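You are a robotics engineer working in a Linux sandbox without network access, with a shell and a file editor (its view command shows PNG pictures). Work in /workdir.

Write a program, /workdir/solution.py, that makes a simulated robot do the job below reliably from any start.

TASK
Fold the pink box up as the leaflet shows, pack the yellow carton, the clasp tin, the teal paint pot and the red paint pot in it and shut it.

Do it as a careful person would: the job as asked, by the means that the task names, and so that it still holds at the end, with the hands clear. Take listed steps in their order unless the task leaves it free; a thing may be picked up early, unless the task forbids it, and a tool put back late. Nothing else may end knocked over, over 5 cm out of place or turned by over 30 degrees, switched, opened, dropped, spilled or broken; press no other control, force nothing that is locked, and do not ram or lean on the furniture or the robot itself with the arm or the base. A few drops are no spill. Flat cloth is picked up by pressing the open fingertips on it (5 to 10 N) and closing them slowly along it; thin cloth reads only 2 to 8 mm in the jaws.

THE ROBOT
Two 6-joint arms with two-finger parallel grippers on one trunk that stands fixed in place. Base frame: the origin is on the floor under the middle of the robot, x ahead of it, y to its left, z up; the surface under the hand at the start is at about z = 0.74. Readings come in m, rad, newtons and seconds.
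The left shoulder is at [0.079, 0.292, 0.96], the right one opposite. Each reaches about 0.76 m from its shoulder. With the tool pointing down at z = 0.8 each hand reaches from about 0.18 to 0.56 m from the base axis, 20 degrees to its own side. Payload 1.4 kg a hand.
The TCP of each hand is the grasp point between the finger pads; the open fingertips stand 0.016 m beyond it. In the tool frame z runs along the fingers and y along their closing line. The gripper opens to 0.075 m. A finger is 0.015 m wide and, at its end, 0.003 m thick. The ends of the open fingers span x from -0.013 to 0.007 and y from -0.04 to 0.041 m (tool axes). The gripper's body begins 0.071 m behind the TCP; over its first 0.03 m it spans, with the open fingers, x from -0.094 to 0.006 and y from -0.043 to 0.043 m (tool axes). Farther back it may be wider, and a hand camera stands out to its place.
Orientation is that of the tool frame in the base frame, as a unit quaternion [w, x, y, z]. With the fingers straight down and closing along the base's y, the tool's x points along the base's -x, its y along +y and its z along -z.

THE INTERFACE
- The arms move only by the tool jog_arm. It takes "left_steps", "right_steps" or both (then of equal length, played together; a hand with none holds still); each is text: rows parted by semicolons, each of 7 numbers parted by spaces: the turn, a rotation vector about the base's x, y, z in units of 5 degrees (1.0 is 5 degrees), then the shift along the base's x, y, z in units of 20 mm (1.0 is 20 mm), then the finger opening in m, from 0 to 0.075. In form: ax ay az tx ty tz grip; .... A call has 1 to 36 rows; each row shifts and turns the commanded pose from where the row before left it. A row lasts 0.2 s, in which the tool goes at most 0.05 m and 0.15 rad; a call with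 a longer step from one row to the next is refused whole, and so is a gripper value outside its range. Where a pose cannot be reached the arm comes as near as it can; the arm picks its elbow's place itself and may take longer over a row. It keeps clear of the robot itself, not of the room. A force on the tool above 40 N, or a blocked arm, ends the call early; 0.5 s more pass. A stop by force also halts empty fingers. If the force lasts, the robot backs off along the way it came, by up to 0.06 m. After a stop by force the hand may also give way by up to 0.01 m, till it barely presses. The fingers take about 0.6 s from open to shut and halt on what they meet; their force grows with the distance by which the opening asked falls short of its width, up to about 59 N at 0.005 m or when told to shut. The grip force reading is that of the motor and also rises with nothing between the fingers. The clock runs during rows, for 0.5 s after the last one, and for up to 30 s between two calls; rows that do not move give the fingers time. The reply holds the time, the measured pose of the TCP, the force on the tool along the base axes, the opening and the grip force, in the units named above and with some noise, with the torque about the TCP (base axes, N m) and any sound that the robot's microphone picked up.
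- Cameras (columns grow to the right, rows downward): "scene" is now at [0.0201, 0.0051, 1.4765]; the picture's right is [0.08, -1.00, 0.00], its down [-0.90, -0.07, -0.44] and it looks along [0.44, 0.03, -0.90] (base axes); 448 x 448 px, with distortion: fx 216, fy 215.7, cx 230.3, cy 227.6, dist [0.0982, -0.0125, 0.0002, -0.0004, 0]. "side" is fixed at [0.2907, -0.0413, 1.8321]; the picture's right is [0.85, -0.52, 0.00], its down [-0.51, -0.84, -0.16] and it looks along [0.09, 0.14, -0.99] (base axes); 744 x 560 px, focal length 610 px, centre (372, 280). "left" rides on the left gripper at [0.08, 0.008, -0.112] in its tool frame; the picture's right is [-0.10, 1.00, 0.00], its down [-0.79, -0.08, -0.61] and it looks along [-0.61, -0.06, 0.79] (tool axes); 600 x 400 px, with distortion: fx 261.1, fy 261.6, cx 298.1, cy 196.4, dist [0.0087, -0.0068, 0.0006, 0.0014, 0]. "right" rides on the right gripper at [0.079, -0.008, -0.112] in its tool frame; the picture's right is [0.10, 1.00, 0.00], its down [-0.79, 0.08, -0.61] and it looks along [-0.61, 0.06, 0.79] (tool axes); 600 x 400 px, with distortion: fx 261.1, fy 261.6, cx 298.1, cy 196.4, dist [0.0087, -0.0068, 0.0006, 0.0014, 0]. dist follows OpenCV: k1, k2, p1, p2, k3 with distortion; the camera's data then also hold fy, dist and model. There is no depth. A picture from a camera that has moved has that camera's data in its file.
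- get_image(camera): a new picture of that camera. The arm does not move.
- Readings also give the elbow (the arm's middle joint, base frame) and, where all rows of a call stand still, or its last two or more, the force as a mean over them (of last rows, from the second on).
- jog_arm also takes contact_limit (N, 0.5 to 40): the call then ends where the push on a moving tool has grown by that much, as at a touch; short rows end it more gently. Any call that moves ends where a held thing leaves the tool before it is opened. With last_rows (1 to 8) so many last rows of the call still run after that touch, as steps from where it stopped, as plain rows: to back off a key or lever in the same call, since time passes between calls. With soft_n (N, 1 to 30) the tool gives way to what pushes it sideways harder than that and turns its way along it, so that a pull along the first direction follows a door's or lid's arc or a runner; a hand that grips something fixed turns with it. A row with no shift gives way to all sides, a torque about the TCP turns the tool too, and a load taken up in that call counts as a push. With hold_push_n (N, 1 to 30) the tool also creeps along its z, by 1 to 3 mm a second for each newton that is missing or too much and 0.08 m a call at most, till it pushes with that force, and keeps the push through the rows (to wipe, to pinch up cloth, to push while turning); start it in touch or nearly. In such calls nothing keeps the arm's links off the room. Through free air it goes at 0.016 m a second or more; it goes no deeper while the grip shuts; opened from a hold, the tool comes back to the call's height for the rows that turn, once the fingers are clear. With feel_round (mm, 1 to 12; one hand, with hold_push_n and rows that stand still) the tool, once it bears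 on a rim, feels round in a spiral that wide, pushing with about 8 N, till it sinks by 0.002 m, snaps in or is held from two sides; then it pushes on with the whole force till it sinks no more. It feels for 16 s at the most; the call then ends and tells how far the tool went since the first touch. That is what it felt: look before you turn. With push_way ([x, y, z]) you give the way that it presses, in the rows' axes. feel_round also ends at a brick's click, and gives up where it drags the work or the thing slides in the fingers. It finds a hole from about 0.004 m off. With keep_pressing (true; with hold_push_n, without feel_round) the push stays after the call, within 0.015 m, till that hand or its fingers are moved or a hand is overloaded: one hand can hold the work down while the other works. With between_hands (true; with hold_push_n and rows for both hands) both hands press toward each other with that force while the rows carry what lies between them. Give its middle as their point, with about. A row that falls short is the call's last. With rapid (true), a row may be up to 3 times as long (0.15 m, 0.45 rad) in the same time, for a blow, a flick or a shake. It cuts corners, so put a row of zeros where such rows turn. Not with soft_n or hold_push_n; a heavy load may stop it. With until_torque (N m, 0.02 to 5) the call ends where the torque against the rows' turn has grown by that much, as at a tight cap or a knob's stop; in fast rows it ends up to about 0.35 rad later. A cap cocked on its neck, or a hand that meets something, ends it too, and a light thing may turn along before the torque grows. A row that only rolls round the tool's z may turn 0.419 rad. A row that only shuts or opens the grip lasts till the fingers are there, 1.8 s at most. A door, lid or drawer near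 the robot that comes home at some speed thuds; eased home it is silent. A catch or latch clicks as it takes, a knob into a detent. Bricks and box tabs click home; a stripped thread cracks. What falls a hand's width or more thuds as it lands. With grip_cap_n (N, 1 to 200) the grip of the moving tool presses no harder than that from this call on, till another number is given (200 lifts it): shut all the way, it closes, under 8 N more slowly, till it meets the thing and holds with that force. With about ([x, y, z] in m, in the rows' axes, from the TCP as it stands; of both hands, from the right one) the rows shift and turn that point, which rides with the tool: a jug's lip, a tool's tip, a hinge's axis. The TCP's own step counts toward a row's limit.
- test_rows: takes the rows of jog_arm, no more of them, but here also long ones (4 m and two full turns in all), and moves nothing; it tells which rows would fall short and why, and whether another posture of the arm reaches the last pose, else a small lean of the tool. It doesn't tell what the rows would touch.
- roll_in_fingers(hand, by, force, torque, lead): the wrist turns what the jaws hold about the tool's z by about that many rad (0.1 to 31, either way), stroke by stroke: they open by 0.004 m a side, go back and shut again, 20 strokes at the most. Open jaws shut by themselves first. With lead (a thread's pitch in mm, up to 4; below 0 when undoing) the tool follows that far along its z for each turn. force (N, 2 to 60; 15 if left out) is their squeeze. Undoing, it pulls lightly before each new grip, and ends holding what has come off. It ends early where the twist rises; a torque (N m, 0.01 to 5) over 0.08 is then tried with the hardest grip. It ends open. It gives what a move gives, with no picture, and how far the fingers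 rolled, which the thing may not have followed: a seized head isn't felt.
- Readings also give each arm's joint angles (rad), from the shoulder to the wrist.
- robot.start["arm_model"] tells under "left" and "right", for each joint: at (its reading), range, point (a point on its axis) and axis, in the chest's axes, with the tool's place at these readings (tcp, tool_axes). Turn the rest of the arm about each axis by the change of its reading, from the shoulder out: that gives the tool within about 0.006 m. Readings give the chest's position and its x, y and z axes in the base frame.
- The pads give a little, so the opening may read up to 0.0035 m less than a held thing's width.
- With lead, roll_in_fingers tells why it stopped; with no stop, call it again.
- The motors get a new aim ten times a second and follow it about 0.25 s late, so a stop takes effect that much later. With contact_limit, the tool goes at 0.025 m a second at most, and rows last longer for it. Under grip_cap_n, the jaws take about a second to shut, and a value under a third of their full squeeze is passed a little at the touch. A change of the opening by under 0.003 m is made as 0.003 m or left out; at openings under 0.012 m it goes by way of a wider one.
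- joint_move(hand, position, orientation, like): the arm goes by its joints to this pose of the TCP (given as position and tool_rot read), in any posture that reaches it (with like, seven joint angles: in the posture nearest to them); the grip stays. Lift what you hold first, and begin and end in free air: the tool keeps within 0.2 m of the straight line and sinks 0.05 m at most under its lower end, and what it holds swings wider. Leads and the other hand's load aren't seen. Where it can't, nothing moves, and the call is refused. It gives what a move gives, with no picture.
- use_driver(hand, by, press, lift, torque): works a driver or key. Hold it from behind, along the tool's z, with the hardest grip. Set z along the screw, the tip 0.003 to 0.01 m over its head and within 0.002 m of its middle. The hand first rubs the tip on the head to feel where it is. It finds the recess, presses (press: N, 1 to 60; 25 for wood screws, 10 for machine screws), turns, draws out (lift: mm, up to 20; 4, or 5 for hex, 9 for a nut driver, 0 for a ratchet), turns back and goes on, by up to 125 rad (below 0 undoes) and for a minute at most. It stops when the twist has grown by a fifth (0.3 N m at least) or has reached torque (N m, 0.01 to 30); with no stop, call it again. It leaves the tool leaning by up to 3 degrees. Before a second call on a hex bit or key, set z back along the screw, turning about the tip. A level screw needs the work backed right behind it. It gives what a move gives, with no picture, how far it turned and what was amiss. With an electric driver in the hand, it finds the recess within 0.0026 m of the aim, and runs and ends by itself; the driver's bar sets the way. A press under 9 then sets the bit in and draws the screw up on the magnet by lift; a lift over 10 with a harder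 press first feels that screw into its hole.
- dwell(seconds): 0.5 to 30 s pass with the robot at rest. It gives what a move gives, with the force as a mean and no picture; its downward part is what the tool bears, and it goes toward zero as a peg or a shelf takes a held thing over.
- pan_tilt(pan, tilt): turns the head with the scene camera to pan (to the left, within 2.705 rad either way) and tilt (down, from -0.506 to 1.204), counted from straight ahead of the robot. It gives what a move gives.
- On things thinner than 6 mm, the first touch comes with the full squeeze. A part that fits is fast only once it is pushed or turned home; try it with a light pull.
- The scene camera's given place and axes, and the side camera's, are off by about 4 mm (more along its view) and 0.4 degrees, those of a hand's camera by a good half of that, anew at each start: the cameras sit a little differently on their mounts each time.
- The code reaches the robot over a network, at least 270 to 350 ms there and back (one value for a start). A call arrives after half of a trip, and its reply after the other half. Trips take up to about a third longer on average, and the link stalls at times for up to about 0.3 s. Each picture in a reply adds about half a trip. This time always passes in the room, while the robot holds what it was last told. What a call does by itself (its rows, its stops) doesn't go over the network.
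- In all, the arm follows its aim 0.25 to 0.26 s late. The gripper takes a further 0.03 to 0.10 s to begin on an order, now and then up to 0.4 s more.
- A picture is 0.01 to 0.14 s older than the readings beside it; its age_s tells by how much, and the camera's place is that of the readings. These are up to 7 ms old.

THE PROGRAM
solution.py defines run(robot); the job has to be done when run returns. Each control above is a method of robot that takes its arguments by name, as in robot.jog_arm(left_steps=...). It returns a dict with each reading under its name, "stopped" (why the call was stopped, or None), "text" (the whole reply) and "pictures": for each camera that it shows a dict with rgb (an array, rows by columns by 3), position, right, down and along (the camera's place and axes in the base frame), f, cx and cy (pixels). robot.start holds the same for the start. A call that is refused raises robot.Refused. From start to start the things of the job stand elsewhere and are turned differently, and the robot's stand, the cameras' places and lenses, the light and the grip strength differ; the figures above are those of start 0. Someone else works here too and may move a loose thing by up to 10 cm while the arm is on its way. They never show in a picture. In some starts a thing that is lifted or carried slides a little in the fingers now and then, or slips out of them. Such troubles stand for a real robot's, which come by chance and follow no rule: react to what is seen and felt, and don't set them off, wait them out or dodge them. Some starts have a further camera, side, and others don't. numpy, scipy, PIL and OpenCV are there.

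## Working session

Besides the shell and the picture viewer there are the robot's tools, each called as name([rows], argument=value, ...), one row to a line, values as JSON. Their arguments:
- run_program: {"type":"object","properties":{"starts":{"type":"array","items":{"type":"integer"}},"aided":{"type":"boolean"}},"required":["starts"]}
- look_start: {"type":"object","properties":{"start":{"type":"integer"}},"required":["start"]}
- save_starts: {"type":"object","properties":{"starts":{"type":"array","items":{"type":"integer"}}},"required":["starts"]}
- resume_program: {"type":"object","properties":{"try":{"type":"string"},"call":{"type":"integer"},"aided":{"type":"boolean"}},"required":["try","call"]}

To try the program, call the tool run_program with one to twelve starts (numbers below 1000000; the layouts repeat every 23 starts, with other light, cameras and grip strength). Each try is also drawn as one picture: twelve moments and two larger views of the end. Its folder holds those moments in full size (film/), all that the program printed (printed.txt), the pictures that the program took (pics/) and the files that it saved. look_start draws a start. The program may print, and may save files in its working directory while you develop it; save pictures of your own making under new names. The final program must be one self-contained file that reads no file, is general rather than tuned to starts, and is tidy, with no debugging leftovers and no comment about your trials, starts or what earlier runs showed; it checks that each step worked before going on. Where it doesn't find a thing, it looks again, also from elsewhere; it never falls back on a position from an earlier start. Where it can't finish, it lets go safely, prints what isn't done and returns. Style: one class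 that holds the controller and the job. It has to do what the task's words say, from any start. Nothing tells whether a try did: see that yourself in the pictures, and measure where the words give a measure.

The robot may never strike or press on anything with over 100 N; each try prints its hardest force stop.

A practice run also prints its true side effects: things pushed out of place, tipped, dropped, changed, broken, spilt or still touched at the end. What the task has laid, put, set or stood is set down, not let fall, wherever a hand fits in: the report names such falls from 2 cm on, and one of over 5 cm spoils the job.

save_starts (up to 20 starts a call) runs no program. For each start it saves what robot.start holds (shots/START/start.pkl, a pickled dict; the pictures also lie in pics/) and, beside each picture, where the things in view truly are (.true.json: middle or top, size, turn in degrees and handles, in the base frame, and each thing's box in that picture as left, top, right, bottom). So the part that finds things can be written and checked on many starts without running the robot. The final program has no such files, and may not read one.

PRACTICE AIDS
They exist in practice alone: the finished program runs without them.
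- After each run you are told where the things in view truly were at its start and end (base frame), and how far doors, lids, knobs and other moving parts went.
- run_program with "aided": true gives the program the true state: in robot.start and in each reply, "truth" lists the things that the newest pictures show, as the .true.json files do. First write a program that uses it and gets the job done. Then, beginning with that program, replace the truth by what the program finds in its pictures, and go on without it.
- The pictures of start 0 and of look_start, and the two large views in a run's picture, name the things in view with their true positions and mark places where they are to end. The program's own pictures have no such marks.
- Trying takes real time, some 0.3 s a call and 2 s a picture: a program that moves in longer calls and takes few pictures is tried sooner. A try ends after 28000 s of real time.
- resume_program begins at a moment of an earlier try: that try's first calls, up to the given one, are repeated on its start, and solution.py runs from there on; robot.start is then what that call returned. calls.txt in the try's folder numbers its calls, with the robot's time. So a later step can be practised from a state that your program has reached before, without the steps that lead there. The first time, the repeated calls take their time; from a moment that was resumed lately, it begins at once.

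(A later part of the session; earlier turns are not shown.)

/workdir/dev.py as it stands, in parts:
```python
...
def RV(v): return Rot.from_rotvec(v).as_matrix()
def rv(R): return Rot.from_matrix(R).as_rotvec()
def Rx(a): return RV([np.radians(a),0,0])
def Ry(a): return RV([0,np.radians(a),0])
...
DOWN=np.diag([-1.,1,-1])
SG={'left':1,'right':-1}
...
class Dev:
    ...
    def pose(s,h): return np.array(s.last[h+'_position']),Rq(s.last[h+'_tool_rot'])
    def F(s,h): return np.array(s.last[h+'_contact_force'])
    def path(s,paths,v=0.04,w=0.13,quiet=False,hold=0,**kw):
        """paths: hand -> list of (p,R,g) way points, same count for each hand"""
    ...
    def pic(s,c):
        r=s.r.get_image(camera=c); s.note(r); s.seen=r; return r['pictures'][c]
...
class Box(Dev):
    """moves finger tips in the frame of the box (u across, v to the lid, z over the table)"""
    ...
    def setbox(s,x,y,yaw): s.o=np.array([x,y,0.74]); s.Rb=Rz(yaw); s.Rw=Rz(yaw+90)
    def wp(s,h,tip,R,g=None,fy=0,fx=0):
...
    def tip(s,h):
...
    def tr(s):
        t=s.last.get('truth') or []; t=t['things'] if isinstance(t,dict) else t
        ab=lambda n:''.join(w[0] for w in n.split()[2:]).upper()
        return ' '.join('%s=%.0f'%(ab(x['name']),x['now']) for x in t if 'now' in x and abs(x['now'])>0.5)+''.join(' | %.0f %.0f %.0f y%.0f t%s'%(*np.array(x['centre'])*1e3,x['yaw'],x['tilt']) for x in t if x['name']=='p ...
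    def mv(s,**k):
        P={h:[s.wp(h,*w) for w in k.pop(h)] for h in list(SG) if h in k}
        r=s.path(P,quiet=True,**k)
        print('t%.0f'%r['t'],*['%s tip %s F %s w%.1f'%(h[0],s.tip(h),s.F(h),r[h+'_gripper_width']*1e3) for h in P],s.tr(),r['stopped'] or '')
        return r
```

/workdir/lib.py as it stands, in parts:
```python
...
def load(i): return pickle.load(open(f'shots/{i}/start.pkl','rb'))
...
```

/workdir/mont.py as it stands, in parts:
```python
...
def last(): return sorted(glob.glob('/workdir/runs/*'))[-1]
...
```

run_program(starts=[1], aided=true)

```text
start 1: the program ran to its end; ended at 37 s after 26 calls; force stops 0; side effects: kit box is still touched; picture: runs/010_start1/film.png
truly, at the start (base frame, m): pink box middle [0.461, 0.035, 0.741], turned -91.0 degrees; yellow carton middle [0.366, -0.161, 0.753], turned -152.0 degrees; pink box inside top [0.462, 0.035, 0.743], turned -91.0 degrees; clasp tin middle [0.68, -0.177, 0.751], turned 92.0 degrees; teal paint pot middle [0.405, 0.264, 0.756], turned -136.0 degrees; red paint pot middle [0.564, 0.198, 0.756], turned 179.0 degrees; folded t-shirt middle [0.45, -0.513, 0.771], turned -89.0 degrees; folded t-shirt middle [0.441, -0.51, 0.75], turned -91.0 degrees; pink box left front ear middle [0.367, 0.146, 0.741], turned to -0.0 degrees (shut 90.0, open 0.0); pink box inner wall middle [0.315, 0.039, 0.741], turned to 0.0 degrees (shut 90.0, open 0.0); pink box wall top middle [0.341, 0.038, 0.741], turned to -0.0 degrees (shut 90.0, open 0.0); pink box front wall middle [0.367, 0.037, 0.741], turned to -0.0 degrees (shut 90.0, open 0.0); pink box left side middle [0.464, 0.144, 0.741], turned to 0.0 degrees (shut 90.0, open 0.0); pink box right front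 ear middle [0.361, -0.072, 0.741], turned to -0.0 degrees (shut 90.0, open 0.0); pink box left back ear middle [0.557, 0.141, 0.741], turned to 0.0 degrees (shut 90.0, open 0.0); green clay dish middle [0.34, 0.476, 0.751], turned -90.0 degrees
truly, at the end (base frame, m): pink box middle [0.463, 0.04, 0.741], turned -88.0 degrees; yellow carton middle [0.366, -0.161, 0.753], turned -152.0 degrees; pink box inside top [0.464, 0.041, 0.743], turned -88.0 degrees; clasp tin middle [0.68, -0.177, 0.751], turned 92.0 degrees; teal paint pot middle [0.405, 0.264, 0.756], turned -136.0 degrees; red paint pot middle [0.564, 0.198, 0.756], turned 179.0 degrees; pink box right side middle [0.466, -0.069, 0.741], turned to 0.0 degrees (shut 90.0, open 0.0); pink box left side middle [0.46, 0.15, 0.742], turned to 0.1 degrees (shut 90.0, open 0.0); pink box front wall middle [0.368, 0.038, 0.742], turned to 0.0 degrees (shut 90.0, open 0.0); pink box right front ear middle [0.369, -0.071, 0.742], turned to 0.0 degrees (shut 90.0, open 0.0); pink box left front ear middle [0.363, 0.147, 0.742], turned to 0.0 degrees (shut 90.0, open 0.0); pink box wall top middle [0.343, 0.037, 0.742], turned to -0.0 degrees (shut 90.0, open 0.0); pink box inner wall middle [0.317, 0.036, 0.742], turned to -0.0 degrees (shut 90.0, open 0.0); pink box back wall middle [0.557, 0.043, 0.741], turned to 0.0 degrees (shut 90.0, open 0.0); pink box right back ear middle [0.559, -0.066, 0.742], turned to 0.1 degrees (shut 90.0, open 0.0); pink box left back ear middle [0.553, 0.152, 0.742], turned to 0.1 degrees (shut 90.0, open 0.0)
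truly, parts that move: pink box left front ear turns from 90 (shut) to 0 (open) degrees: -0 at the start, -0 to -0 on the way, 0 at the end; pink box inner wall turns from 90 (shut) to 0 (open) degrees: 0 at the start, 0 to 0 on the way, -0 at the end; pink box wall top turns from 90 (shut) to 0 (open) degrees: -0 at the start, -0 to -0 on the way, -0 at the end; pink box front wall turns from 90 (shut) to 0 (open) degrees: -0 at the start, -0 to -0 on the way, 0 at the end; pink box left side turns from 90 (shut) to 0 (open) degrees: 0 at the start, 0 to 0.1 on the way, 0.1 at the end; pink box right front ear turns from 90 (shut) to 0 (open) degrees: -0 at the start, -0 to -0 on the way, 0 at the end; pink box left back ear turns from 90 (shut) to 0 (open) degrees: 0 at the start, 0 to 0.1 on the way, 0.1 at the end; pink box right side turns from 90 (shut) to 0 (open) degrees: 0 at the start, 0 to 0.5 on the way, 0 at the end
t3 l tip [-49.9 -28.5 120.6] F [-7.7  5.1 -1. ] w0.0 r tip [148.4  30.5 118.8] F [-7.2  0.6  0.7] w50.0  | 461 35 741 y-91 t0 
t4 l tip [-48.8 -29.2  21.8] F [0.2 1.  2. ] w0.0 r tip [146.3  31.2  24.1] F [ 0.1 -0.6  1.1] w50.0  | 461 35 741 y-91 t0 
t6 l tip [-49.2 -31.3   1.6] F [-2.5  3.2 19.4] w0.0 r tip [148.1  29.7  10.6] F [-3.   0.2  2. ] w50.0  | 461 35 741 y-91 t0 
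t8 r tip [141.6  29.6  -2.9] F [ 6.1 -6.1  5.4] w49.7  | 461 35 741 y-91 t0 
t10 r tip [133.8  30.1  -3.2] F [ 1.4 -9.5  8. ] w49.8  | 461 35 741 y-91 t0 
t11 r tip [126.9  29.8  -2.7] F [ 3.4 -8.4  6.5] w49.8  | 461 36 741 y-91 t0 
t12 r tip [121.2  31.2  -2.8] F [ 3.2 -8.   6.2] w49.7  | 463 40 741 y-89 t0 
t14 r tip [121.6  31.   -1.3] F [ 0.1 -6.7  0.3] w50.0  | 463 40 741 y-88 t0 
t15 r tip [121.6  30.6   1.3] F [ 5.6 -2.5 -2.4] w50.2  | 463 41 741 y-88 t0 
t16 r tip [119.2  30.6   8.7] F [ 6.9 -0.2 -3.7] w50.0  | 463 41 741 y-88 t0 
t18 r tip [118.9  29.   17.1] F [-0.2  1.2 -2.1] w50.0  | 463 41 741 y-88 t0 
t19 r tip [152.   28.7  18.6] F [-3.4  0.3 -0.6] w50.0  | 463 41 741 y-88 t0 
roll
t23 r tip [109.8  -2.1  10.6] F [ 0.9  0.1 -3.4] w50.0  | 463 40 741 y-88 t0 
t25 r tip [104.8  -0.5  14.3] F [ 6.8  3.3 -1.8] w50.0  | 463 40 741 y-88 t0 
t26 r tip [105.9  -1.7  12.9] F [ 4.5  2.  -1.3] w50.0  | 463 40 741 y-88 t0 
t28 r tip [105.4  -2.1  13.7] F [1.6 1.7 0.7] w50.0  | 463 40 741 y-88 t0 
t29 r tip [108.9  -0.4  14.4] F [ 2.6  1.4 -1.8] w50.0  | 463 40 741 y-88 t0 
t31 r tip [111.1  -0.8  18.5] F [0.3 0.4 3.1] w50.0  | 463 40 741 y-88 t0 
t32 r tip [109.1   0.8  23.6] F [0.4 0.3 2. ] w50.0  | 463 40 741 y-88 t0 
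t33 r tip [105.3  -0.1  29.3] F [ 0.6  0.  -3.1] w50.0  | 463 40 741 y-88 t0 
t34 r tip [100.6  -0.9  34.4] F [-0.2 -0.8 -2.9] w50.0  | 463 40 741 y-88 t0 
t37 r tip [152.   -1.3  26.7] F [ 2.4  1.3 -1.6] w50.0  | 463 40 741 y-88 t0
```

```bash
cd /workdir; cat > solution.py <<'E'
import sys; sys.path.insert(0,'/workdir')
from dev import *
def run(robot):
    d=Box(robot); d.setbox(0.461,0.035,-91.45)
    L=DOWN; R=Rx(18)@DOWN; G=0.05; f=-25; u=104
    d.mv(left=[((-50,-5,120),L,0)],right=[((148,0,120),R,G,f)])
    d.mv(left=[((-50,-5,20),L,0)],right=[((148,0,20),R,G,f)])
    d.mv(left=[((-50,-5,-12),L,0)],right=[((148,0,10),R,G,f)],v=0.01)
    d.pic('side')
    d.mv(right=[((146,0,10),R,G,f,-5),((146,0,-4),R,G,f,-5),((120,0,-4),R,G,f,-5),((u,0,0),R,G,f,-5),((u,0,14),R,G,f,-5)],v=0.008)
    for a in (15,30,40):
        d.mv(right=[((u,0,15),Ry(-a)@R,G,f,-5)])
    d.pic('right')
    for th,u,z in ((30,108,16),(42,110,18),(45,108,24),(45,104,30),(45,98,36)):
        d.mv(right=[((u,0,z),Rx(th)@Ry(-40)@DOWN,G,f,-5)],v=0.005)
    d.pic('right')
    d.mv(right=[((150,0,30),Rx(th)@Ry(-40)@DOWN,G,f,-5)],v=0.01)
E
```

```text
(no output)
```

run_program(starts=[1], aided=true)

```text
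start 1: the program ran to its end; ended at 23 s after 16 calls; force stops 0; side effects: kit box is still touched; picture: runs/011_start1/film.png
truly, at the start (base frame, m): pink box middle [0.461, 0.035, 0.741], turned -91.0 degrees; yellow carton middle [0.366, -0.161, 0.753], turned -152.0 degrees; pink box inside top [0.462, 0.035, 0.743], turned -91.0 degrees; clasp tin middle [0.68, -0.177, 0.751], turned 92.0 degrees; teal paint pot middle [0.405, 0.264, 0.756], turned -136.0 degrees; red paint pot middle [0.564, 0.198, 0.756], turned 179.0 degrees; folded t-shirt middle [0.45, -0.513, 0.771], turned -89.0 degrees; folded t-shirt middle [0.441, -0.51, 0.75], turned -91.0 degrees; pink box left front ear middle [0.367, 0.146, 0.741], turned to -0.0 degrees (shut 90.0, open 0.0); pink box inner wall middle [0.315, 0.039, 0.741], turned to 0.0 degrees (shut 90.0, open 0.0); pink box wall top middle [0.341, 0.038, 0.741], turned to -0.0 degrees (shut 90.0, open 0.0); pink box front wall middle [0.367, 0.037, 0.741], turned to -0.0 degrees (shut 90.0, open 0.0); pink box left side middle [0.464, 0.144, 0.741], turned to 0.0 degrees (shut 90.0, open 0.0); pink box right front ear middle [0.361, -0.072, 0.741], turned to -0.0 degrees (shut 90.0, open 0.0); pink box left back ear middle [0.557, 0.141, 0.741], turned to 0.0 degrees (shut 90.0, open 0.0); green clay dish middle [0.34, 0.476, 0.751], turned -90.0 degrees
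truly, at the end (base frame, m): pink box middle [0.461, 0.035, 0.741], turned -91.0 degrees; yellow carton middle [0.366, -0.161, 0.753], turned -152.0 degrees; pink box inside top [0.462, 0.035, 0.743], turned -91.0 degrees; clasp tin middle [0.68, -0.177, 0.751], turned 92.0 degrees; teal paint pot middle [0.405, 0.264, 0.756], turned -136.0 degrees; red paint pot middle [0.564, 0.198, 0.756], turned 179.0 degrees; pink box right side middle [0.458, -0.074, 0.741], turned to 0.0 degrees (shut 90.0, open 0.0); pink box left side middle [0.464, 0.144, 0.741], turned to 0.0 degrees (shut 90.0, open 0.0); pink box right front ear middle [0.361, -0.072, 0.742], turned to 0.0 degrees (shut 90.0, open 0.0); pink box front wall middle [0.366, 0.037, 0.741], turned to 0.0 degrees (shut 90.0, open 0.0); pink box back wall middle [0.555, 0.032, 0.741], turned to 0.0 degrees (shut 90.0, open 0.0); pink box left front ear middle [0.367, 0.146, 0.742], turned to 0.0 degrees (shut 90.0, open 0.0); pink box left back ear middle [0.557, 0.141, 0.741], turned to 0.0 degrees (shut 90.0, open 0.0); pink box right back ear middle [0.552, -0.076, 0.742], turned to 0.1 degrees (shut 90.0, open 0.0); pink box wall top middle [0.341, 0.038, 0.742], turned to -0.0 degrees (shut 90.0, open 0.0); pink box inner wall middle [0.315, 0.039, 0.742], turned to -0.0 degrees (shut 90.0, open 0.0)
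truly, parts that move: pink box left front ear turns from 90 (shut) to 0 (open) degrees: -0 at the start, -0 to -0 on the way, 0 at the end; pink box inner wall turns from 90 (shut) to 0 (open) degrees: 0 at the start, 0 to 0 on the way, -0 at the end; pink box wall top turns from 90 (shut) to 0 (open) degrees: -0 at the start, -0 to -0 on the way, -0 at the end; pink box front wall turns from 90 (shut) to 0 (open) degrees: -0 at the start, -0 to -0 on the way, 0 at the end; pink box left side turns from 90 (shut) to 0 (open) degrees: 0 at the start, 0 to 0 on the way, 0 at the end; pink box right front ear turns from 90 (shut) to 0 (open) degrees: -0 at the start, -0 to -0 on the way, 0 at the end; pink box left back ear turns from 90 (shut) to 0 (open) degrees: 0 at the start, 0 to 0 on the way, 0 at the end; pink box right side turns from 90 (shut) to 0 (open) degrees: 0 at the start, 0 to 6.6 on the way, 0 at the end
t3 l tip [-50.5  -3.2 121.1] F [-9.2  5.5 -1.4] w0.0 r tip [147.7   1.4 119. ] F [-8.  -2.7 -0.6] w50.0  | 461 35 741 y-91 t0 
t4 l tip [-49.6  -3.4  21.9] F [-0.5  1.2  2.1] w0.0 r tip [146.2   1.3  24.4] F [-1.3 -0.2  1.9] w50.0  | 461 35 741 y-91 t0 
t6 l tip [-50.8  -5.9   1.8] F [-3.2  3.2 17.1] w0.0 r tip [148.1   0.1  12.1] F [-2.1 -0.6  1.6] w50.0  | 461 35 741 y-91 t0 
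t10 r tip [125.5  -0.5   5.9] F [ 0.2 -6.5 -4.4] w50.6 RS=7 | 461 35 741 y-91 t0 
t11 r tip [105.4  -0.5  13.5] F [ 6.7  3.3 -3.6] w50.0  | 461 35 741 y-91 t0 
t13 r tip [104.9  -1.5  12.8] F [ 4.2  1.6 -1.7] w50.0  | 461 35 741 y-91 t0 
t14 r tip [105.   -2.2  13.2] F [0.3 0.3 2.7] w50.0  | 461 35 741 y-91 t0 
t16 r tip [108.5   0.7  14.7] F [0.3 1.2 1.7] w50.0  | 461 35 741 y-91 t0 
t17 r tip [110.    1.1  18.2] F [0.8 0.2 3. ] w50.0  | 461 35 741 y-91 t0 
t18 r tip [109.   -0.8  21.9] F [ 2.2  1.5 -2.4] w50.0  | 461 35 741 y-91 t0 
t20 r tip [103.7  -1.1  29.1] F [-0.4 -1.  -2.9] w50.0  | 461 35 741 y-91 t0 
t21 r tip [99.2 -0.4 35.3] F [ 0.  -1.4 -3.9] w50.0  | 461 35 741 y-91 t0 
t23 r tip [150.6  -1.   29.2] F [ 3.   2.2 -4.5] w50.0  | 461 35 741 y-91 t0
```

```bash
cd /workdir && ls && cat dev.py && cat solution.py
```

```text
__pycache__
avg.npy
dev.py
fing.py
fit0.py
geo.py
kin.py
lib.py
mont.py
pics
runs
shots
solution.py
start0
tab.py
v
import numpy as np, time, json, pickle
from scipy.spatial.transform import Rotation as Rot
np.set_printoptions(precision=4,suppress=True,linewidth=200)
def Rq(q): return Rot.from_quat([q[1],q[2],q[3],q[0]]).as_matrix()
def RV(v): return Rot.from_rotvec(v).as_matrix()
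def rv(R): return Rot.from_matrix(R).as_rotvec()
def Rx(a): return RV([np.radians(a),0,0])
def Ry(a): return RV([0,np.radians(a),0])
def Rz(a): return RV([0,0,np.radians(a)])
DOWN=np.diag([-1.,1,-1])
SG={'left':1,'right':-1}
LIM=np.array([[-2.58,2.58],[-1.536,2.059],[0.035,3.054],[-1.536,1.536],[0.035,3.107],[-2.059,2.059]])
def ik(h,p,R):
    """joint angles (1,2,4,5,6,7) and margin (rad) to the limits; None when out of reach"""
    W=np.asarray(p)-R@[0.044,0,0.1663]
    d=W-[0.06,0.3*SG[h],0.96]; az=np.arctan2(d[1],d[0])
    er=np.array([np.cos(az),np.sin(az),0]); et=np.array([-er[1],er[0],0])
    z=R[:,2]; phi=np.arctan2(z@er,-z[2]); psi=np.arcsin(np.clip(z@et,-1,1))
    r=np.hypot(d[0],d[1])-0.02-0.074*np.sin(phi); hh=d[2]+0.074*np.cos(phi)
    L1,L2=0.264,0.25224; D=np.hypot(r,hh)
    if D>L1+L2: return None,-(D-L1-L2)*10
    b=np.arccos(np.clip((D*D-L1*L1-L2*L2)/(2*L1*L2),-1,1))
    q2=np.arctan2(r,hh)-np.arctan2(L2*np.sin(b),L1+L2*np.cos(b)); q4=b+0.24017
    q5=np.pi-phi-q2-q4
    a6=er*np.cos(phi)+np.array([0,0,np.sin(phi)])
    roll=np.arctan2(np.cross(a6,-R[:,0])@-z,a6@-R[:,0])
    q=np.array([-SG[h]*az,q2,q4,q5,np.pi/2+SG[h]*psi,SG[h]*roll])
    m=min((q-LIM[:,0]).min(),(LIM[:,1]-q).min(),b-0.1)
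    return q,m
class Dev:
    def __init__(s,robot):
        s.r=robot; s.last=robot.start
        s.cmd={h:(np.array(s.last[h+'_position']),Rq(s.last[h+'_tool_rot'])) for h in SG}
        s.g={h:min(0.075,max(0,round(s.last[h+'_gripper_width'],3))) for h in SG}
        s.T={}; s.note(robot.start); s.n=0
    def note(s,r):
        t=r.get('truth')
        if t:
            for x in (t['things'] if isinstance(t,dict) else t): s.T[x['name']]=x
    def pose(s,h): return np.array(s.last[h+'_position']),Rq(s.last[h+'_tool_rot'])
    def F(s,h): return np.array(s.last[h+'_contact_force'])
    def path(s,paths,v=0.04,w=0.13,quiet=False,hold=0,**kw):
        """paths: hand -> list of (p,R,g) way points, same count for each hand"""
        rows={h:[] for h in paths}; cur={h:(*s.cmd[h],s.g[h]) for h in paths}
        for i in range(len(next(iter(paths.values())))):
            n=1;D={}
            for h in paths:
                p,R,g=paths[h][i]; p0,R0,g0=cur[h]
                p=p0 if p is None else np.array(p,float); R=R0 if R is None else R; g=g0 if g is None else g
                if ik(h,p,R)[1]<0: print('!! unreachable',h,p,ik(h,p,R))
                D[h]=(p-p0,rv(R@R0.T),g); cur[h]=(p,R,g)
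                n=max(n,int(np.ceil(np.linalg.norm(D[h][0])/v)),int(np.ceil(np.linalg.norm(D[h][1])/w)))
            for h in paths:
                rows[h]+=[' '.join('%.4f'%x for x in [*(np.degrees(D[h][1])/5/n),*(D[h][0]/0.02/n),D[h][2]])]*n
        for h in paths: rows[h]+=['0 0 0 0 0 0 %.4f'%cur[h][2]]*hold
        N=len(next(iter(rows.values())))
        for k in range(0,N,36):
            r=s.r.jog_arm(**{h+'_steps':';'.join(rows[h][k:k+36]) for h in paths},**kw); s.last=r; s.note(r)
            if r['stopped']: break
        for h in paths:
            s.cmd[h]=cur[h][:2]; s.g[h]=cur[h][2]
            p,R=s.pose(h)
            if not quiet: print('t%.1f %s at'%(r['t'],h[0]),p,'err mm',np.round((p-cur[h][0])*1e3,1),'deg',np.round(np.degrees(rv(R@cur[h][1].T)),1),'F',s.F(h),'w',r[h+'_gripper_width'],r['stopped'] or '')
            if r['stopped']: s.cmd[h]=(p,R)
        ex=[l for l in r['text'].split('\n') if not l.startswith(('t:','left_','right_','chest','head','left joints','right joints'))]
        ex=[l for l in ex if not l.startswith('stop')]
        if ex: print('   >>',ex)
        return r
    def go(s,h,p=None,R=None,g=None,**kw): return s.path({h:[(p,R,g)]},**kw)
    def rel(s,h,d,**kw): return s.go(h,s.cmd[h][0]+d,**kw)
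    def pic(s,c):
        r=s.r.get_image(camera=c); s.note(r); s.seen=r; return r['pictures'][c]
    def angles(s):
        t=s.seen.get('truth'); t=t['things'] if isinstance(t,dict) else t
        print('   TRUTH',{x['name'][9:]:x['now'] for x in t if 'now' in x},[(x['centre'],x['yaw'],x['tilt']) for x in t if x['name']=='pink box'])
class Box(Dev):
    """moves finger tips in the frame of the box (u across, v to the lid, z over the table)"""
    off={'left':np.array([-0.0025,0.006,0.001]),'right':np.array([-0.0015,-0.005,-0.002])}
    fy={}
    def setbox(s,x,y,yaw): s.o=np.array([x,y,0.74]); s.Rb=Rz(yaw); s.Rw=Rz(yaw+90)
    def wp(s,h,tip,R,g=None,fy=0,fx=0):
        s.fy[h]=[fx/1e3,fy/1e3,0.016]; R=s.Rw@R; return (s.o+s.Rb@np.array(tip)/1e3-R@s.fy[h]-s.off[h],R,g)
    def tip(s,h):
        p,R=s.pose(h); return np.round(s.Rb.T@(p+R@s.fy[h]+s.off[h]-s.o)*1e3,1)
    def tr(s):
        t=s.last.get('truth') or []; t=t['things'] if isinstance(t,dict) else t
        ab=lambda n:''.join(w[0] for w in n.split()[2:]).upper()
        return ' '.join('%s=%.0f'%(ab(x['name']),x['now']) for x in t if 'now' in x and abs(x['now'])>0.5)+''.join(' | %.0f %.0f %.0f y%.0f t%s'%(*np.array(x['centre'])*1e3,x['yaw'],x['tilt']) for x in t if x['name']=='pink box')
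    def mv(s,**k):
        P={h:[s.wp(h,*w) for w in k.pop(h)] for h in list(SG) if h in k}
        r=s.path(P,quiet=True,**k)
        print('t%.0f'%r['t'],*['%s tip %s F %s w%.1f'%(h[0],s.tip(h),s.F(h),r[h+'_gripper_width']*1e3) for h in P],s.tr(),r['stopped'] or '')
        return r
import sys; sys.path.insert(0,'/workdir')
from dev import *
def run(robot):
    d=Box(robot); d.setbox(0.461,0.035,-91.45)
    L=DOWN; R=Rx(18)@DOWN; G=0.05; f=-25; u=104
    d.mv(left=[((-50,-5,120),L,0)],right=[((148,0,120),R,G,f)])
    d.mv(left=[((-50,-5,20),L,0)],right=[((148,0,20),R,G,f)])
    d.mv(left=[((-50,-5,-12),L,0)],right=[((148,0,10),R,G,f)],v=0.01)
    d.pic('side')
    d.mv(right=[((146,0,10),R,G,f,-5),((146,0,-4),R,G,f,-5),((120,0,-4),R,G,f,-5),((u,0,0),R,G,f,-5),((u,0,14),R,G,f,-5)],v=0.008)
    for a in (15,30,40):
        d.mv(right=[((u,0,15),Ry(-a)@R,G,f,-5)])
    d.pic('right')
    for th,u,z in ((30,108,16),(42,110,18),(45,108,24),(45,104,30),(45,98,36)):
        d.mv(right=[((u,0,z),Rx(th)@Ry(-40)@DOWN,G,f,-5)],v=0.005)
    d.pic('right')
    d.mv(right=[((150,0,30),Rx(th)@Ry(-40)@DOWN,G,f,-5)],v=0.01)
```

View /workdir/start0/pics/000_side.png

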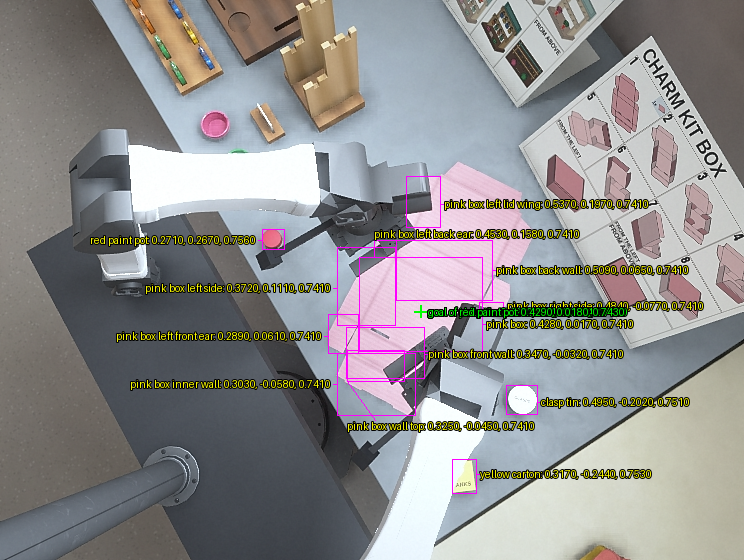

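```bash
cd /workdir && cat > solution.py <<'EOF'
import sys; sys.path.insert(0,'/workdir')
from dev import *
def run(robot):
    d=Box(robot); d.setbox(0.461,0.035,-91.45)
    L=Rx(-15)@DOWN; R=Rx(12)@DOWN; G=0.05; f=-25
    d.mv(left=[((-98,0,120),L,0)],right=[((148,0,120),R,G,f)])
    d.mv(left=[((-98,0,20),L,0)],right=[((148,0,20),R,G,f)])
    d.mv(left=[((-98,0,-16),L,0)],right=[((148,0,10),R,G,f)],v=0.01)
    d.pic('side')
    d.mv(right=[((146,0,-4),R,G,f),((116,0,-4),R,G,f)],v=0.008)
    arc=lambda a,r=202:((-86.5+r*np.cos(np.radians(a)),0,r*np.sin(np.radians(a))),Rx(12+a*0.5)@DOWN,G,f)
    for a in (5,10,15,20,25,30,35,40,45,50):
        d.mv(right=[arc(a)],v=0.01)
    d.pic('side')
    for a in (40,30,20,10,3):
        d.mv(right=[arc(a)],v=0.02)
    d.mv(right=[((150,0,30),R,G,f)],v=0.01)
    d.mv(left=[((-98,0,60),L,0)])
    d.pic('side')
EOF
python3 - <<'EOF'
import json
t=json.load(open('/workdir/shots/1/pics/000_side.true.json'))
t=t['things'] if isinstance(t,dict) else t
for x in t: print({k:v for k,v in x.items() if k!='box'})
EOF
```

```text
{'name': 'pink box', 'centre': [0.461, 0.035, 0.741], 'size': [0.173, 0.143, 0.003], 'yaw': -91.0, 'tilt': 0, 'foot_top_z': [0.74, 0.743]}
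{'name': 'yellow carton', 'centre': [0.366, -0.161, 0.753], 'size': [0.085, 0.048, 0.026], 'yaw': -152.0, 'tilt': 0, 'foot_top_z': [0.74, 0.766]}
{'name': 'pink box inside', 'top': [0.462, 0.035, 0.743], 'size': [0.146, 0.106], 'yaw': -91.0}
{'name': 'clasp tin', 'centre': [0.68, -0.177, 0.751], 'size': [0.05, 0.05, 0.022], 'yaw': 92.0, 'tilt': 0, 'foot_top_z': [0.74, 0.762]}
{'name': 'teal paint pot', 'centre': [0.405, 0.264, 0.756], 'size': [0.034, 0.034, 0.032], 'yaw': -136.0, 'tilt': 0, 'foot_top_z': [0.74, 0.772]}
{'name': 'red paint pot', 'centre': [0.564, 0.198, 0.756], 'size': [0.034, 0.034, 0.032], 'yaw': 179.0, 'tilt': 0, 'foot_top_z': [0.74, 0.772]}
{'name': 'folded t-shirt', 'centre': [0.45, -0.513, 0.771], 'size': [0.189, 0.229, 0.021], 'yaw': -89.0, 'tilt': 0, 'foot_top_z': [0.758, 0.783]}
{'name': 'folded t-shirt', 'centre': [0.441, -0.51, 0.75], 'size': [0.189, 0.229, 0.021], 'yaw': -91.0, 'tilt': 0, 'foot_top_z': [0.738, 0.762]}
{'name': 'pink box left front ear', 'centre': [0.367, 0.146, 0.741], 'handles': [[0.344, 0.138, 0.741]], 'moves': 'turns', 'axis': [0.03, 1.0, 0.0], 'pivot': [0.395, 0.146, 0.741], 'now': -0.0, 'shut_open': [90.0, 0.0]}
{'name': 'pink box inner wall', 'centre': [0.315, 0.039, 0.741], 'handles': [[0.301, 0.039, 0.741]], 'moves': 'turns', 'axis': [0.03, 1.0, 0.0], 'pivot': [0.337, 0.038, 0.741], 'now': 0.0, 'shut_open': [90.0, 0.0]}
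{'name': 'pink box wall top', 'centre': [0.341, 0.038, 0.741], 'moves': 'turns', 'axis': [0.03, 1.0, 0.0], 'pivot': [0.344, 0.038, 0.741], 'now': -0.0, 'shut_open': [90.0, 0.0]}
{'name': 'pink box front wall', 'centre': [0.367, 0.037, 0.741], 'moves': 'turns', 'axis': [0.03, 1.0, 0.0], 'pivot': [0.389, 0.037, 0.741], 'now': -0.0, 'shut_open': [90.0, 0.0]}
{'name': 'pink box left side', 'centre': [0.464, 0.144, 0.741], 'moves': 'turns', 'axis': [1.0, -0.03, 0.0], 'pivot': [0.463, 0.121, 0.741], 'now': 0.0, 'shut_open': [90.0, 0.0]}
{'name': 'pink box right front ear', 'centre': [0.361, -0.072, 0.741], 'handles': [[0.339, -0.067, 0.741]], 'moves': 'turns', 'axis': [0.03, 1.0, 0.0], 'pivot': [0.39, -0.073, 0.741], 'now': -0.0, 'shut_open': [90.0, 0.0]}
{'name': 'pink box left back ear', 'centre': [0.557, 0.141, 0.741], 'handles': [[0.576, 0.132, 0.741]], 'moves': 'turns', 'axis': [-0.03, -1.0, 0.0], 'pivot': [0.532, 0.143, 0.741], 'now': 0.0, 'shut_open': [90.0, 0.0]}
{'name': 'green clay dish', 'centre': [0.34, 0.476, 0.751], 'size': [0.052, 0.051, 0.022], 'yaw': -90.0, 'tilt': 0, 'foot_top_z': [0.74, 0.762]}
```

run_program(starts=[1], aided=true)

```text
start 1: the program ran to its end; ended at 32 s after 24 calls; force stops 0; side effects: none; picture: runs/012_start1/film.png
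truly, at the start (base frame, m): pink box middle [0.461, 0.035, 0.741], turned -91.0 degrees; yellow carton middle [0.366, -0.161, 0.753], turned -152.0 degrees; pink box inside top [0.462, 0.035, 0.743], turned -91.0 degrees; clasp tin middle [0.68, -0.177, 0.751], turned 92.0 degrees; teal paint pot middle [0.405, 0.264, 0.756], turned -136.0 degrees; red paint pot middle [0.564, 0.198, 0.756], turned 179.0 degrees; folded t-shirt middle [0.45, -0.513, 0.771], turned -89.0 degrees; folded t-shirt middle [0.441, -0.51, 0.75], turned -91.0 degrees; pink box left front ear middle [0.367, 0.146, 0.741], turned to -0.0 degrees (shut 90.0, open 0.0); pink box inner wall middle [0.315, 0.039, 0.741], turned to 0.0 degrees (shut 90.0, open 0.0); pink box wall top middle [0.341, 0.038, 0.741], turned to -0.0 degrees (shut 90.0, open 0.0); pink box front wall middle [0.367, 0.037, 0.741], turned to -0.0 degrees (shut 90.0, open 0.0); pink box left side middle [0.464, 0.144, 0.741], turned to 0.0 degrees (shut 90.0, open 0.0); pink box right front ear middle [0.361, -0.072, 0.741], turned to -0.0 degrees (shut 90.0, open 0.0); pink box left back ear middle [0.557, 0.141, 0.741], turned to 0.0 degrees (shut 90.0, open 0.0); green clay dish middle [0.34, 0.476, 0.751], turned -90.0 degrees
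truly, at the end (base frame, m): pink box middle [0.46, 0.035, 0.742], turned -92.0 degrees; yellow carton middle [0.366, -0.161, 0.753], turned -152.0 degrees; pink box inside top [0.462, 0.035, 0.743], turned -92.0 degrees; clasp tin middle [0.68, -0.177, 0.751], turned 92.0 degrees; teal paint pot middle [0.405, 0.264, 0.756], turned -136.0 degrees; red paint pot middle [0.564, 0.198, 0.756], turned 179.0 degrees; pink box right side middle [0.457, -0.074, 0.742], turned to 0.3 degrees (shut 90.0, open 0.0); pink box left side middle [0.463, 0.143, 0.746], turned to 11.6 degrees (shut 90.0, open 0.0); pink box right back ear middle [0.551, -0.077, 0.742], turned to -0.0 degrees (shut 90.0, open 0.0); pink box right front ear middle [0.361, -0.072, 0.742], turned to -0.0 degrees (shut 90.0, open 0.0); pink box left back ear middle [0.557, 0.141, 0.746], turned to 0.7 degrees (shut 90.0, open 0.0); pink box left front ear middle [0.367, 0.146, 0.746], turned to 0.1 degrees (shut 90.0, open 0.0); pink box back wall middle [0.555, 0.032, 0.742], turned to -0.1 degrees (shut 90.0, open 0.0); pink box front wall middle [0.366, 0.037, 0.742], turned to 0.9 degrees (shut 90.0, open 0.0); pink box wall top middle [0.34, 0.038, 0.742], turned to -0.0 degrees (shut 90.0, open 0.0); pink box inner wall middle [0.315, 0.039, 0.743], turned to -0.0 degrees (shut 90.0, open 0.0)
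truly, parts that move: pink box left front ear turns from 90 (shut) to 0 (open) degrees: -0 at the start, -0 to 0.1 on the way, 0.1 at the end; pink box inner wall turns from 90 (shut) to 0 (open) degrees: 0 at the start, 0 to 0 on the way, -0 at the end; pink box wall top turns from 90 (shut) to 0 (open) degrees: -0 at the start, -0 to -0 on the way, -0 at the end; pink box front wall turns from 90 (shut) to 0 (open) degrees: -0 at the start, -0 to 3.5 on the way, 0.9 at the end; pink box left side turns from 90 (shut) to 0 (open) degrees: 0 at the start, 0 to 40.4 on the way, 11.6 at the end; pink box right front ear turns from 90 (shut) to 0 (open) degrees: -0 at the start, -0 to -0 on the way, -0 at the end; pink box left back ear turns from 90 (shut) to 0 (open) degrees: 0 at the start, 0 to 0.7 on the way, 0.7 at the end; pink box right side turns from 90 (shut) to 0 (open) degrees: 0 at the start, 0 to 14 on the way, 0.3 at the end
t3 l tip [-98.6   0.1 119.9] F [-8.7  2.1 -0.6] w0.0 r tip [148.2   1.2 119.4] F [-8.  -3.2 -0.5] w50.0  | 461 35 741 y-91 t0 
t4 l tip [-98.    1.   20.8] F [-5.2  0.4  2. ] w0.0 r tip [146.5   0.8  24.4] F [-0.3 -1.3  2.1] w50.0  | 461 35 741 y-91 t0 
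t6 l tip [-97.1  -1.4   0.1] F [ 0.9  4.8 23.5] w0.0 r tip [147.9  -0.   12.3] F [-0.5  0.5  1.8] w50.0  | 461 35 741 y-91 t0 
t9 r tip [128.5  -1.9  -1.9] F [-6.9 -7.   6.3] w50.2  | 461 35 741 y-91 t0 
t10 r tip [127.5  -1.2  13.2] F [ 1.  -2.6 -2.7] w50.3 LS=3 BW=1 | 461 35 747 y-91 t3 
t11 r tip [125.9  -1.2  30.8] F [ 9.4  1.3 -2.3] w50.3 LS=8 RS=2 BW=2 FW=1 | 461 36 753 y-91 t8 
t12 r tip [123.   -1.4  46.4] F [ 0.3 -3.8 -1.9] w50.4 LS=12 RS=3 BW=3 FW=2 | 461 37 759 y-91 t12 
t14 r tip [119.2  -1.4  62.5] F [-0.2 -3.1 -2.4] w50.4 LS=16 RS=4 BW=4 FW=2 | 461 38 765 y-91 t16 
t15 r tip [113.2  -1.6  79. ] F [-5.9 -6.6 -1.5] w50.4 LS=20 RS=4 BW=6 FW=2 | 461 40 772 y-91 t20 
t16 r tip [106.6  -1.8  93.8] F [-0.3 -5.6 -2. ] w50.4 LS=24 RS=5 BW=7 FW=3 | 461 43 777 y-91 t25 
t18 r tip [ 98.4  -2.3 108.6] F [-1.1 -6.5 -0.5] w50.5 LS=29 RS=6 BW=8 FW=3 | 461 46 783 y-92 t29 
t19 r tip [ 89.6  -2.5 123. ] F [ 6.9 -3.9  3.9] w50.4 LS=33 RS=6 BW=10 FW=3 | 461 49 789 y-92 t33 
t20 r tip [ 78.1  -2.8 136.8] F [ -6.6 -10.8   2.7] w50.5 LS=37 RS=9 BW=11 FW=3 | 461 53 794 y-92 t37 
t21 r tip [ 67.1  -3.3 148.7] F [ 9.1 -7.2  7.1] w50.5 LS=40 RS=14 BW=12 FW=4 | 461 56 797 y-92 t40 
t23 r tip [ 85.8  -2.7 127.5] F [ 6.9 -5.   6.4] w50.5 LS=35 RS=7 LBE=1 BW=9 FW=4 | 461 50 791 y-92 t35 
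t24 r tip [103.   -2.5  99.9] F [-1.8 -6.6  3.7] w50.4 LS=27 RS=5 LBE=1 BW=6 FW=4 | 461 44 780 y-92 t27 
t26 r tip [116.7  -2.4  68.4] F [ 0.3 -5.7  3.9] w50.4 LS=18 RS=3 LBE=1 BW=4 FW=3 | 461 39 768 y-92 t18 
t27 r tip [124.5  -2.4  36.7] F [-1.1 -5.5  2.7] w50.4 LS=10 RS=1 LBE=1 BW=2 FW=2 | 461 36 756 y-92 t10 
t28 r tip [127.3  -2.4  11.1] F [-4.1 -7.   0.4] w50.3 LS=3 LBE=1 FW=1 | 461 35 746 y-92 t3 
t30 r tip [149.1   0.6  28. ] F [ 3.9  2.1 -1.7] w50.0 LS=4 LBE=1 FW=1 | 461 35 747 y-92 t3 
t31 l tip [-94.2  -1.5  56.5] F [ 0.8  0.6 -3.4] w0.0 LS=12 LBE=1 FW=1 | 460 35 742 y-92 t0
```

```bash
cd /workdir && cat >> dev.py <<'EOF'
    def log(s):
        if not hasattr(s,'L'): s.L=[]
        s.L.append(({h:s.cmd[h] for h in SG},{k:v for k,v in s.last.items() if k not in('pictures','text')}))
        pickle.dump(s.L,open('log.pkl','wb'))
    def lead(s,h):
        p,R=s.pose(h); return s.cmd[h][0]-p, rv(s.cmd[h][1]@R.T)
    def track(s,h,w,gain=1.0,**k):
        """go to a way point, keeping the lead that the command has over the tool"""
        p,R,g=s.wp(h,*w); dp,dr=s.lead(h)
        r=s.path({h:[(p+gain*dp,RV(gain*dr)@R,g)]},quiet=True,**k); s.log()
        print('t%.0f'%r['t'],'%s want %s tip %s F %s w%.1f'%(h[0],np.round(w[0]),s.tip(h),s.F(h),r[h+'_gripper_width']*1e3),s.tr(),r['stopped'] or '')
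        return r
EOF
cat > solution.py <<'EOF'
import sys; sys.path.insert(0,'/workdir')
from dev import *
def run(robot):
    d=Box(robot); d.setbox(0.460,0.035,-91.7)
    L=Rx(-42)@DOWN; R=Rx(25)@DOWN
    d.mv(left=[((-150,0,60),L,0)],right=[((60,0,100),R,0)]); d.log()
    d.mv(left=[((-145,0,15),L,0)],right=[((-35,0,25),R,0)]); d.log()
    d.mv(left=[((-145,0,1),L,0)],right=[((-35,0,-16),R,0)],v=0.01); d.log()
    d.pic('side')
    arc=lambda a,r:((-86.5-r*np.cos(np.radians(a)),0,r*np.sin(np.radians(a))),L,0)
    d.track('left',((-124,0,1),L,0),gain=0,v=0.01)
    for a in (15,25,35,45,55,65): d.track('left',arc(a,39),v=0.01)
    d.mv(left=[((-140,0,20),L,0)],v=0.02); d.log()
    d.pic('left')
    d.track('left',((-115,0,10),L,0),gain=0,v=0.01)
    for a in (35,50,65,80,90,100,108,114,114): d.track('left',arc(a,31),v=0.01)
    d.pic('side')
    d.mv(left=[((-120,0,35),L,0)],v=0.02); d.log()
    d.pic('left')
    d.mv(right=[((-35,0,80),R,0)]); d.log()
    d.pic('side')
EOF
tail -3 runs/012_start1/calls.txt
```

```text
22 29.7 s jog_arm
23 30.9 s jog_arm
24 31.2 s get_image
```

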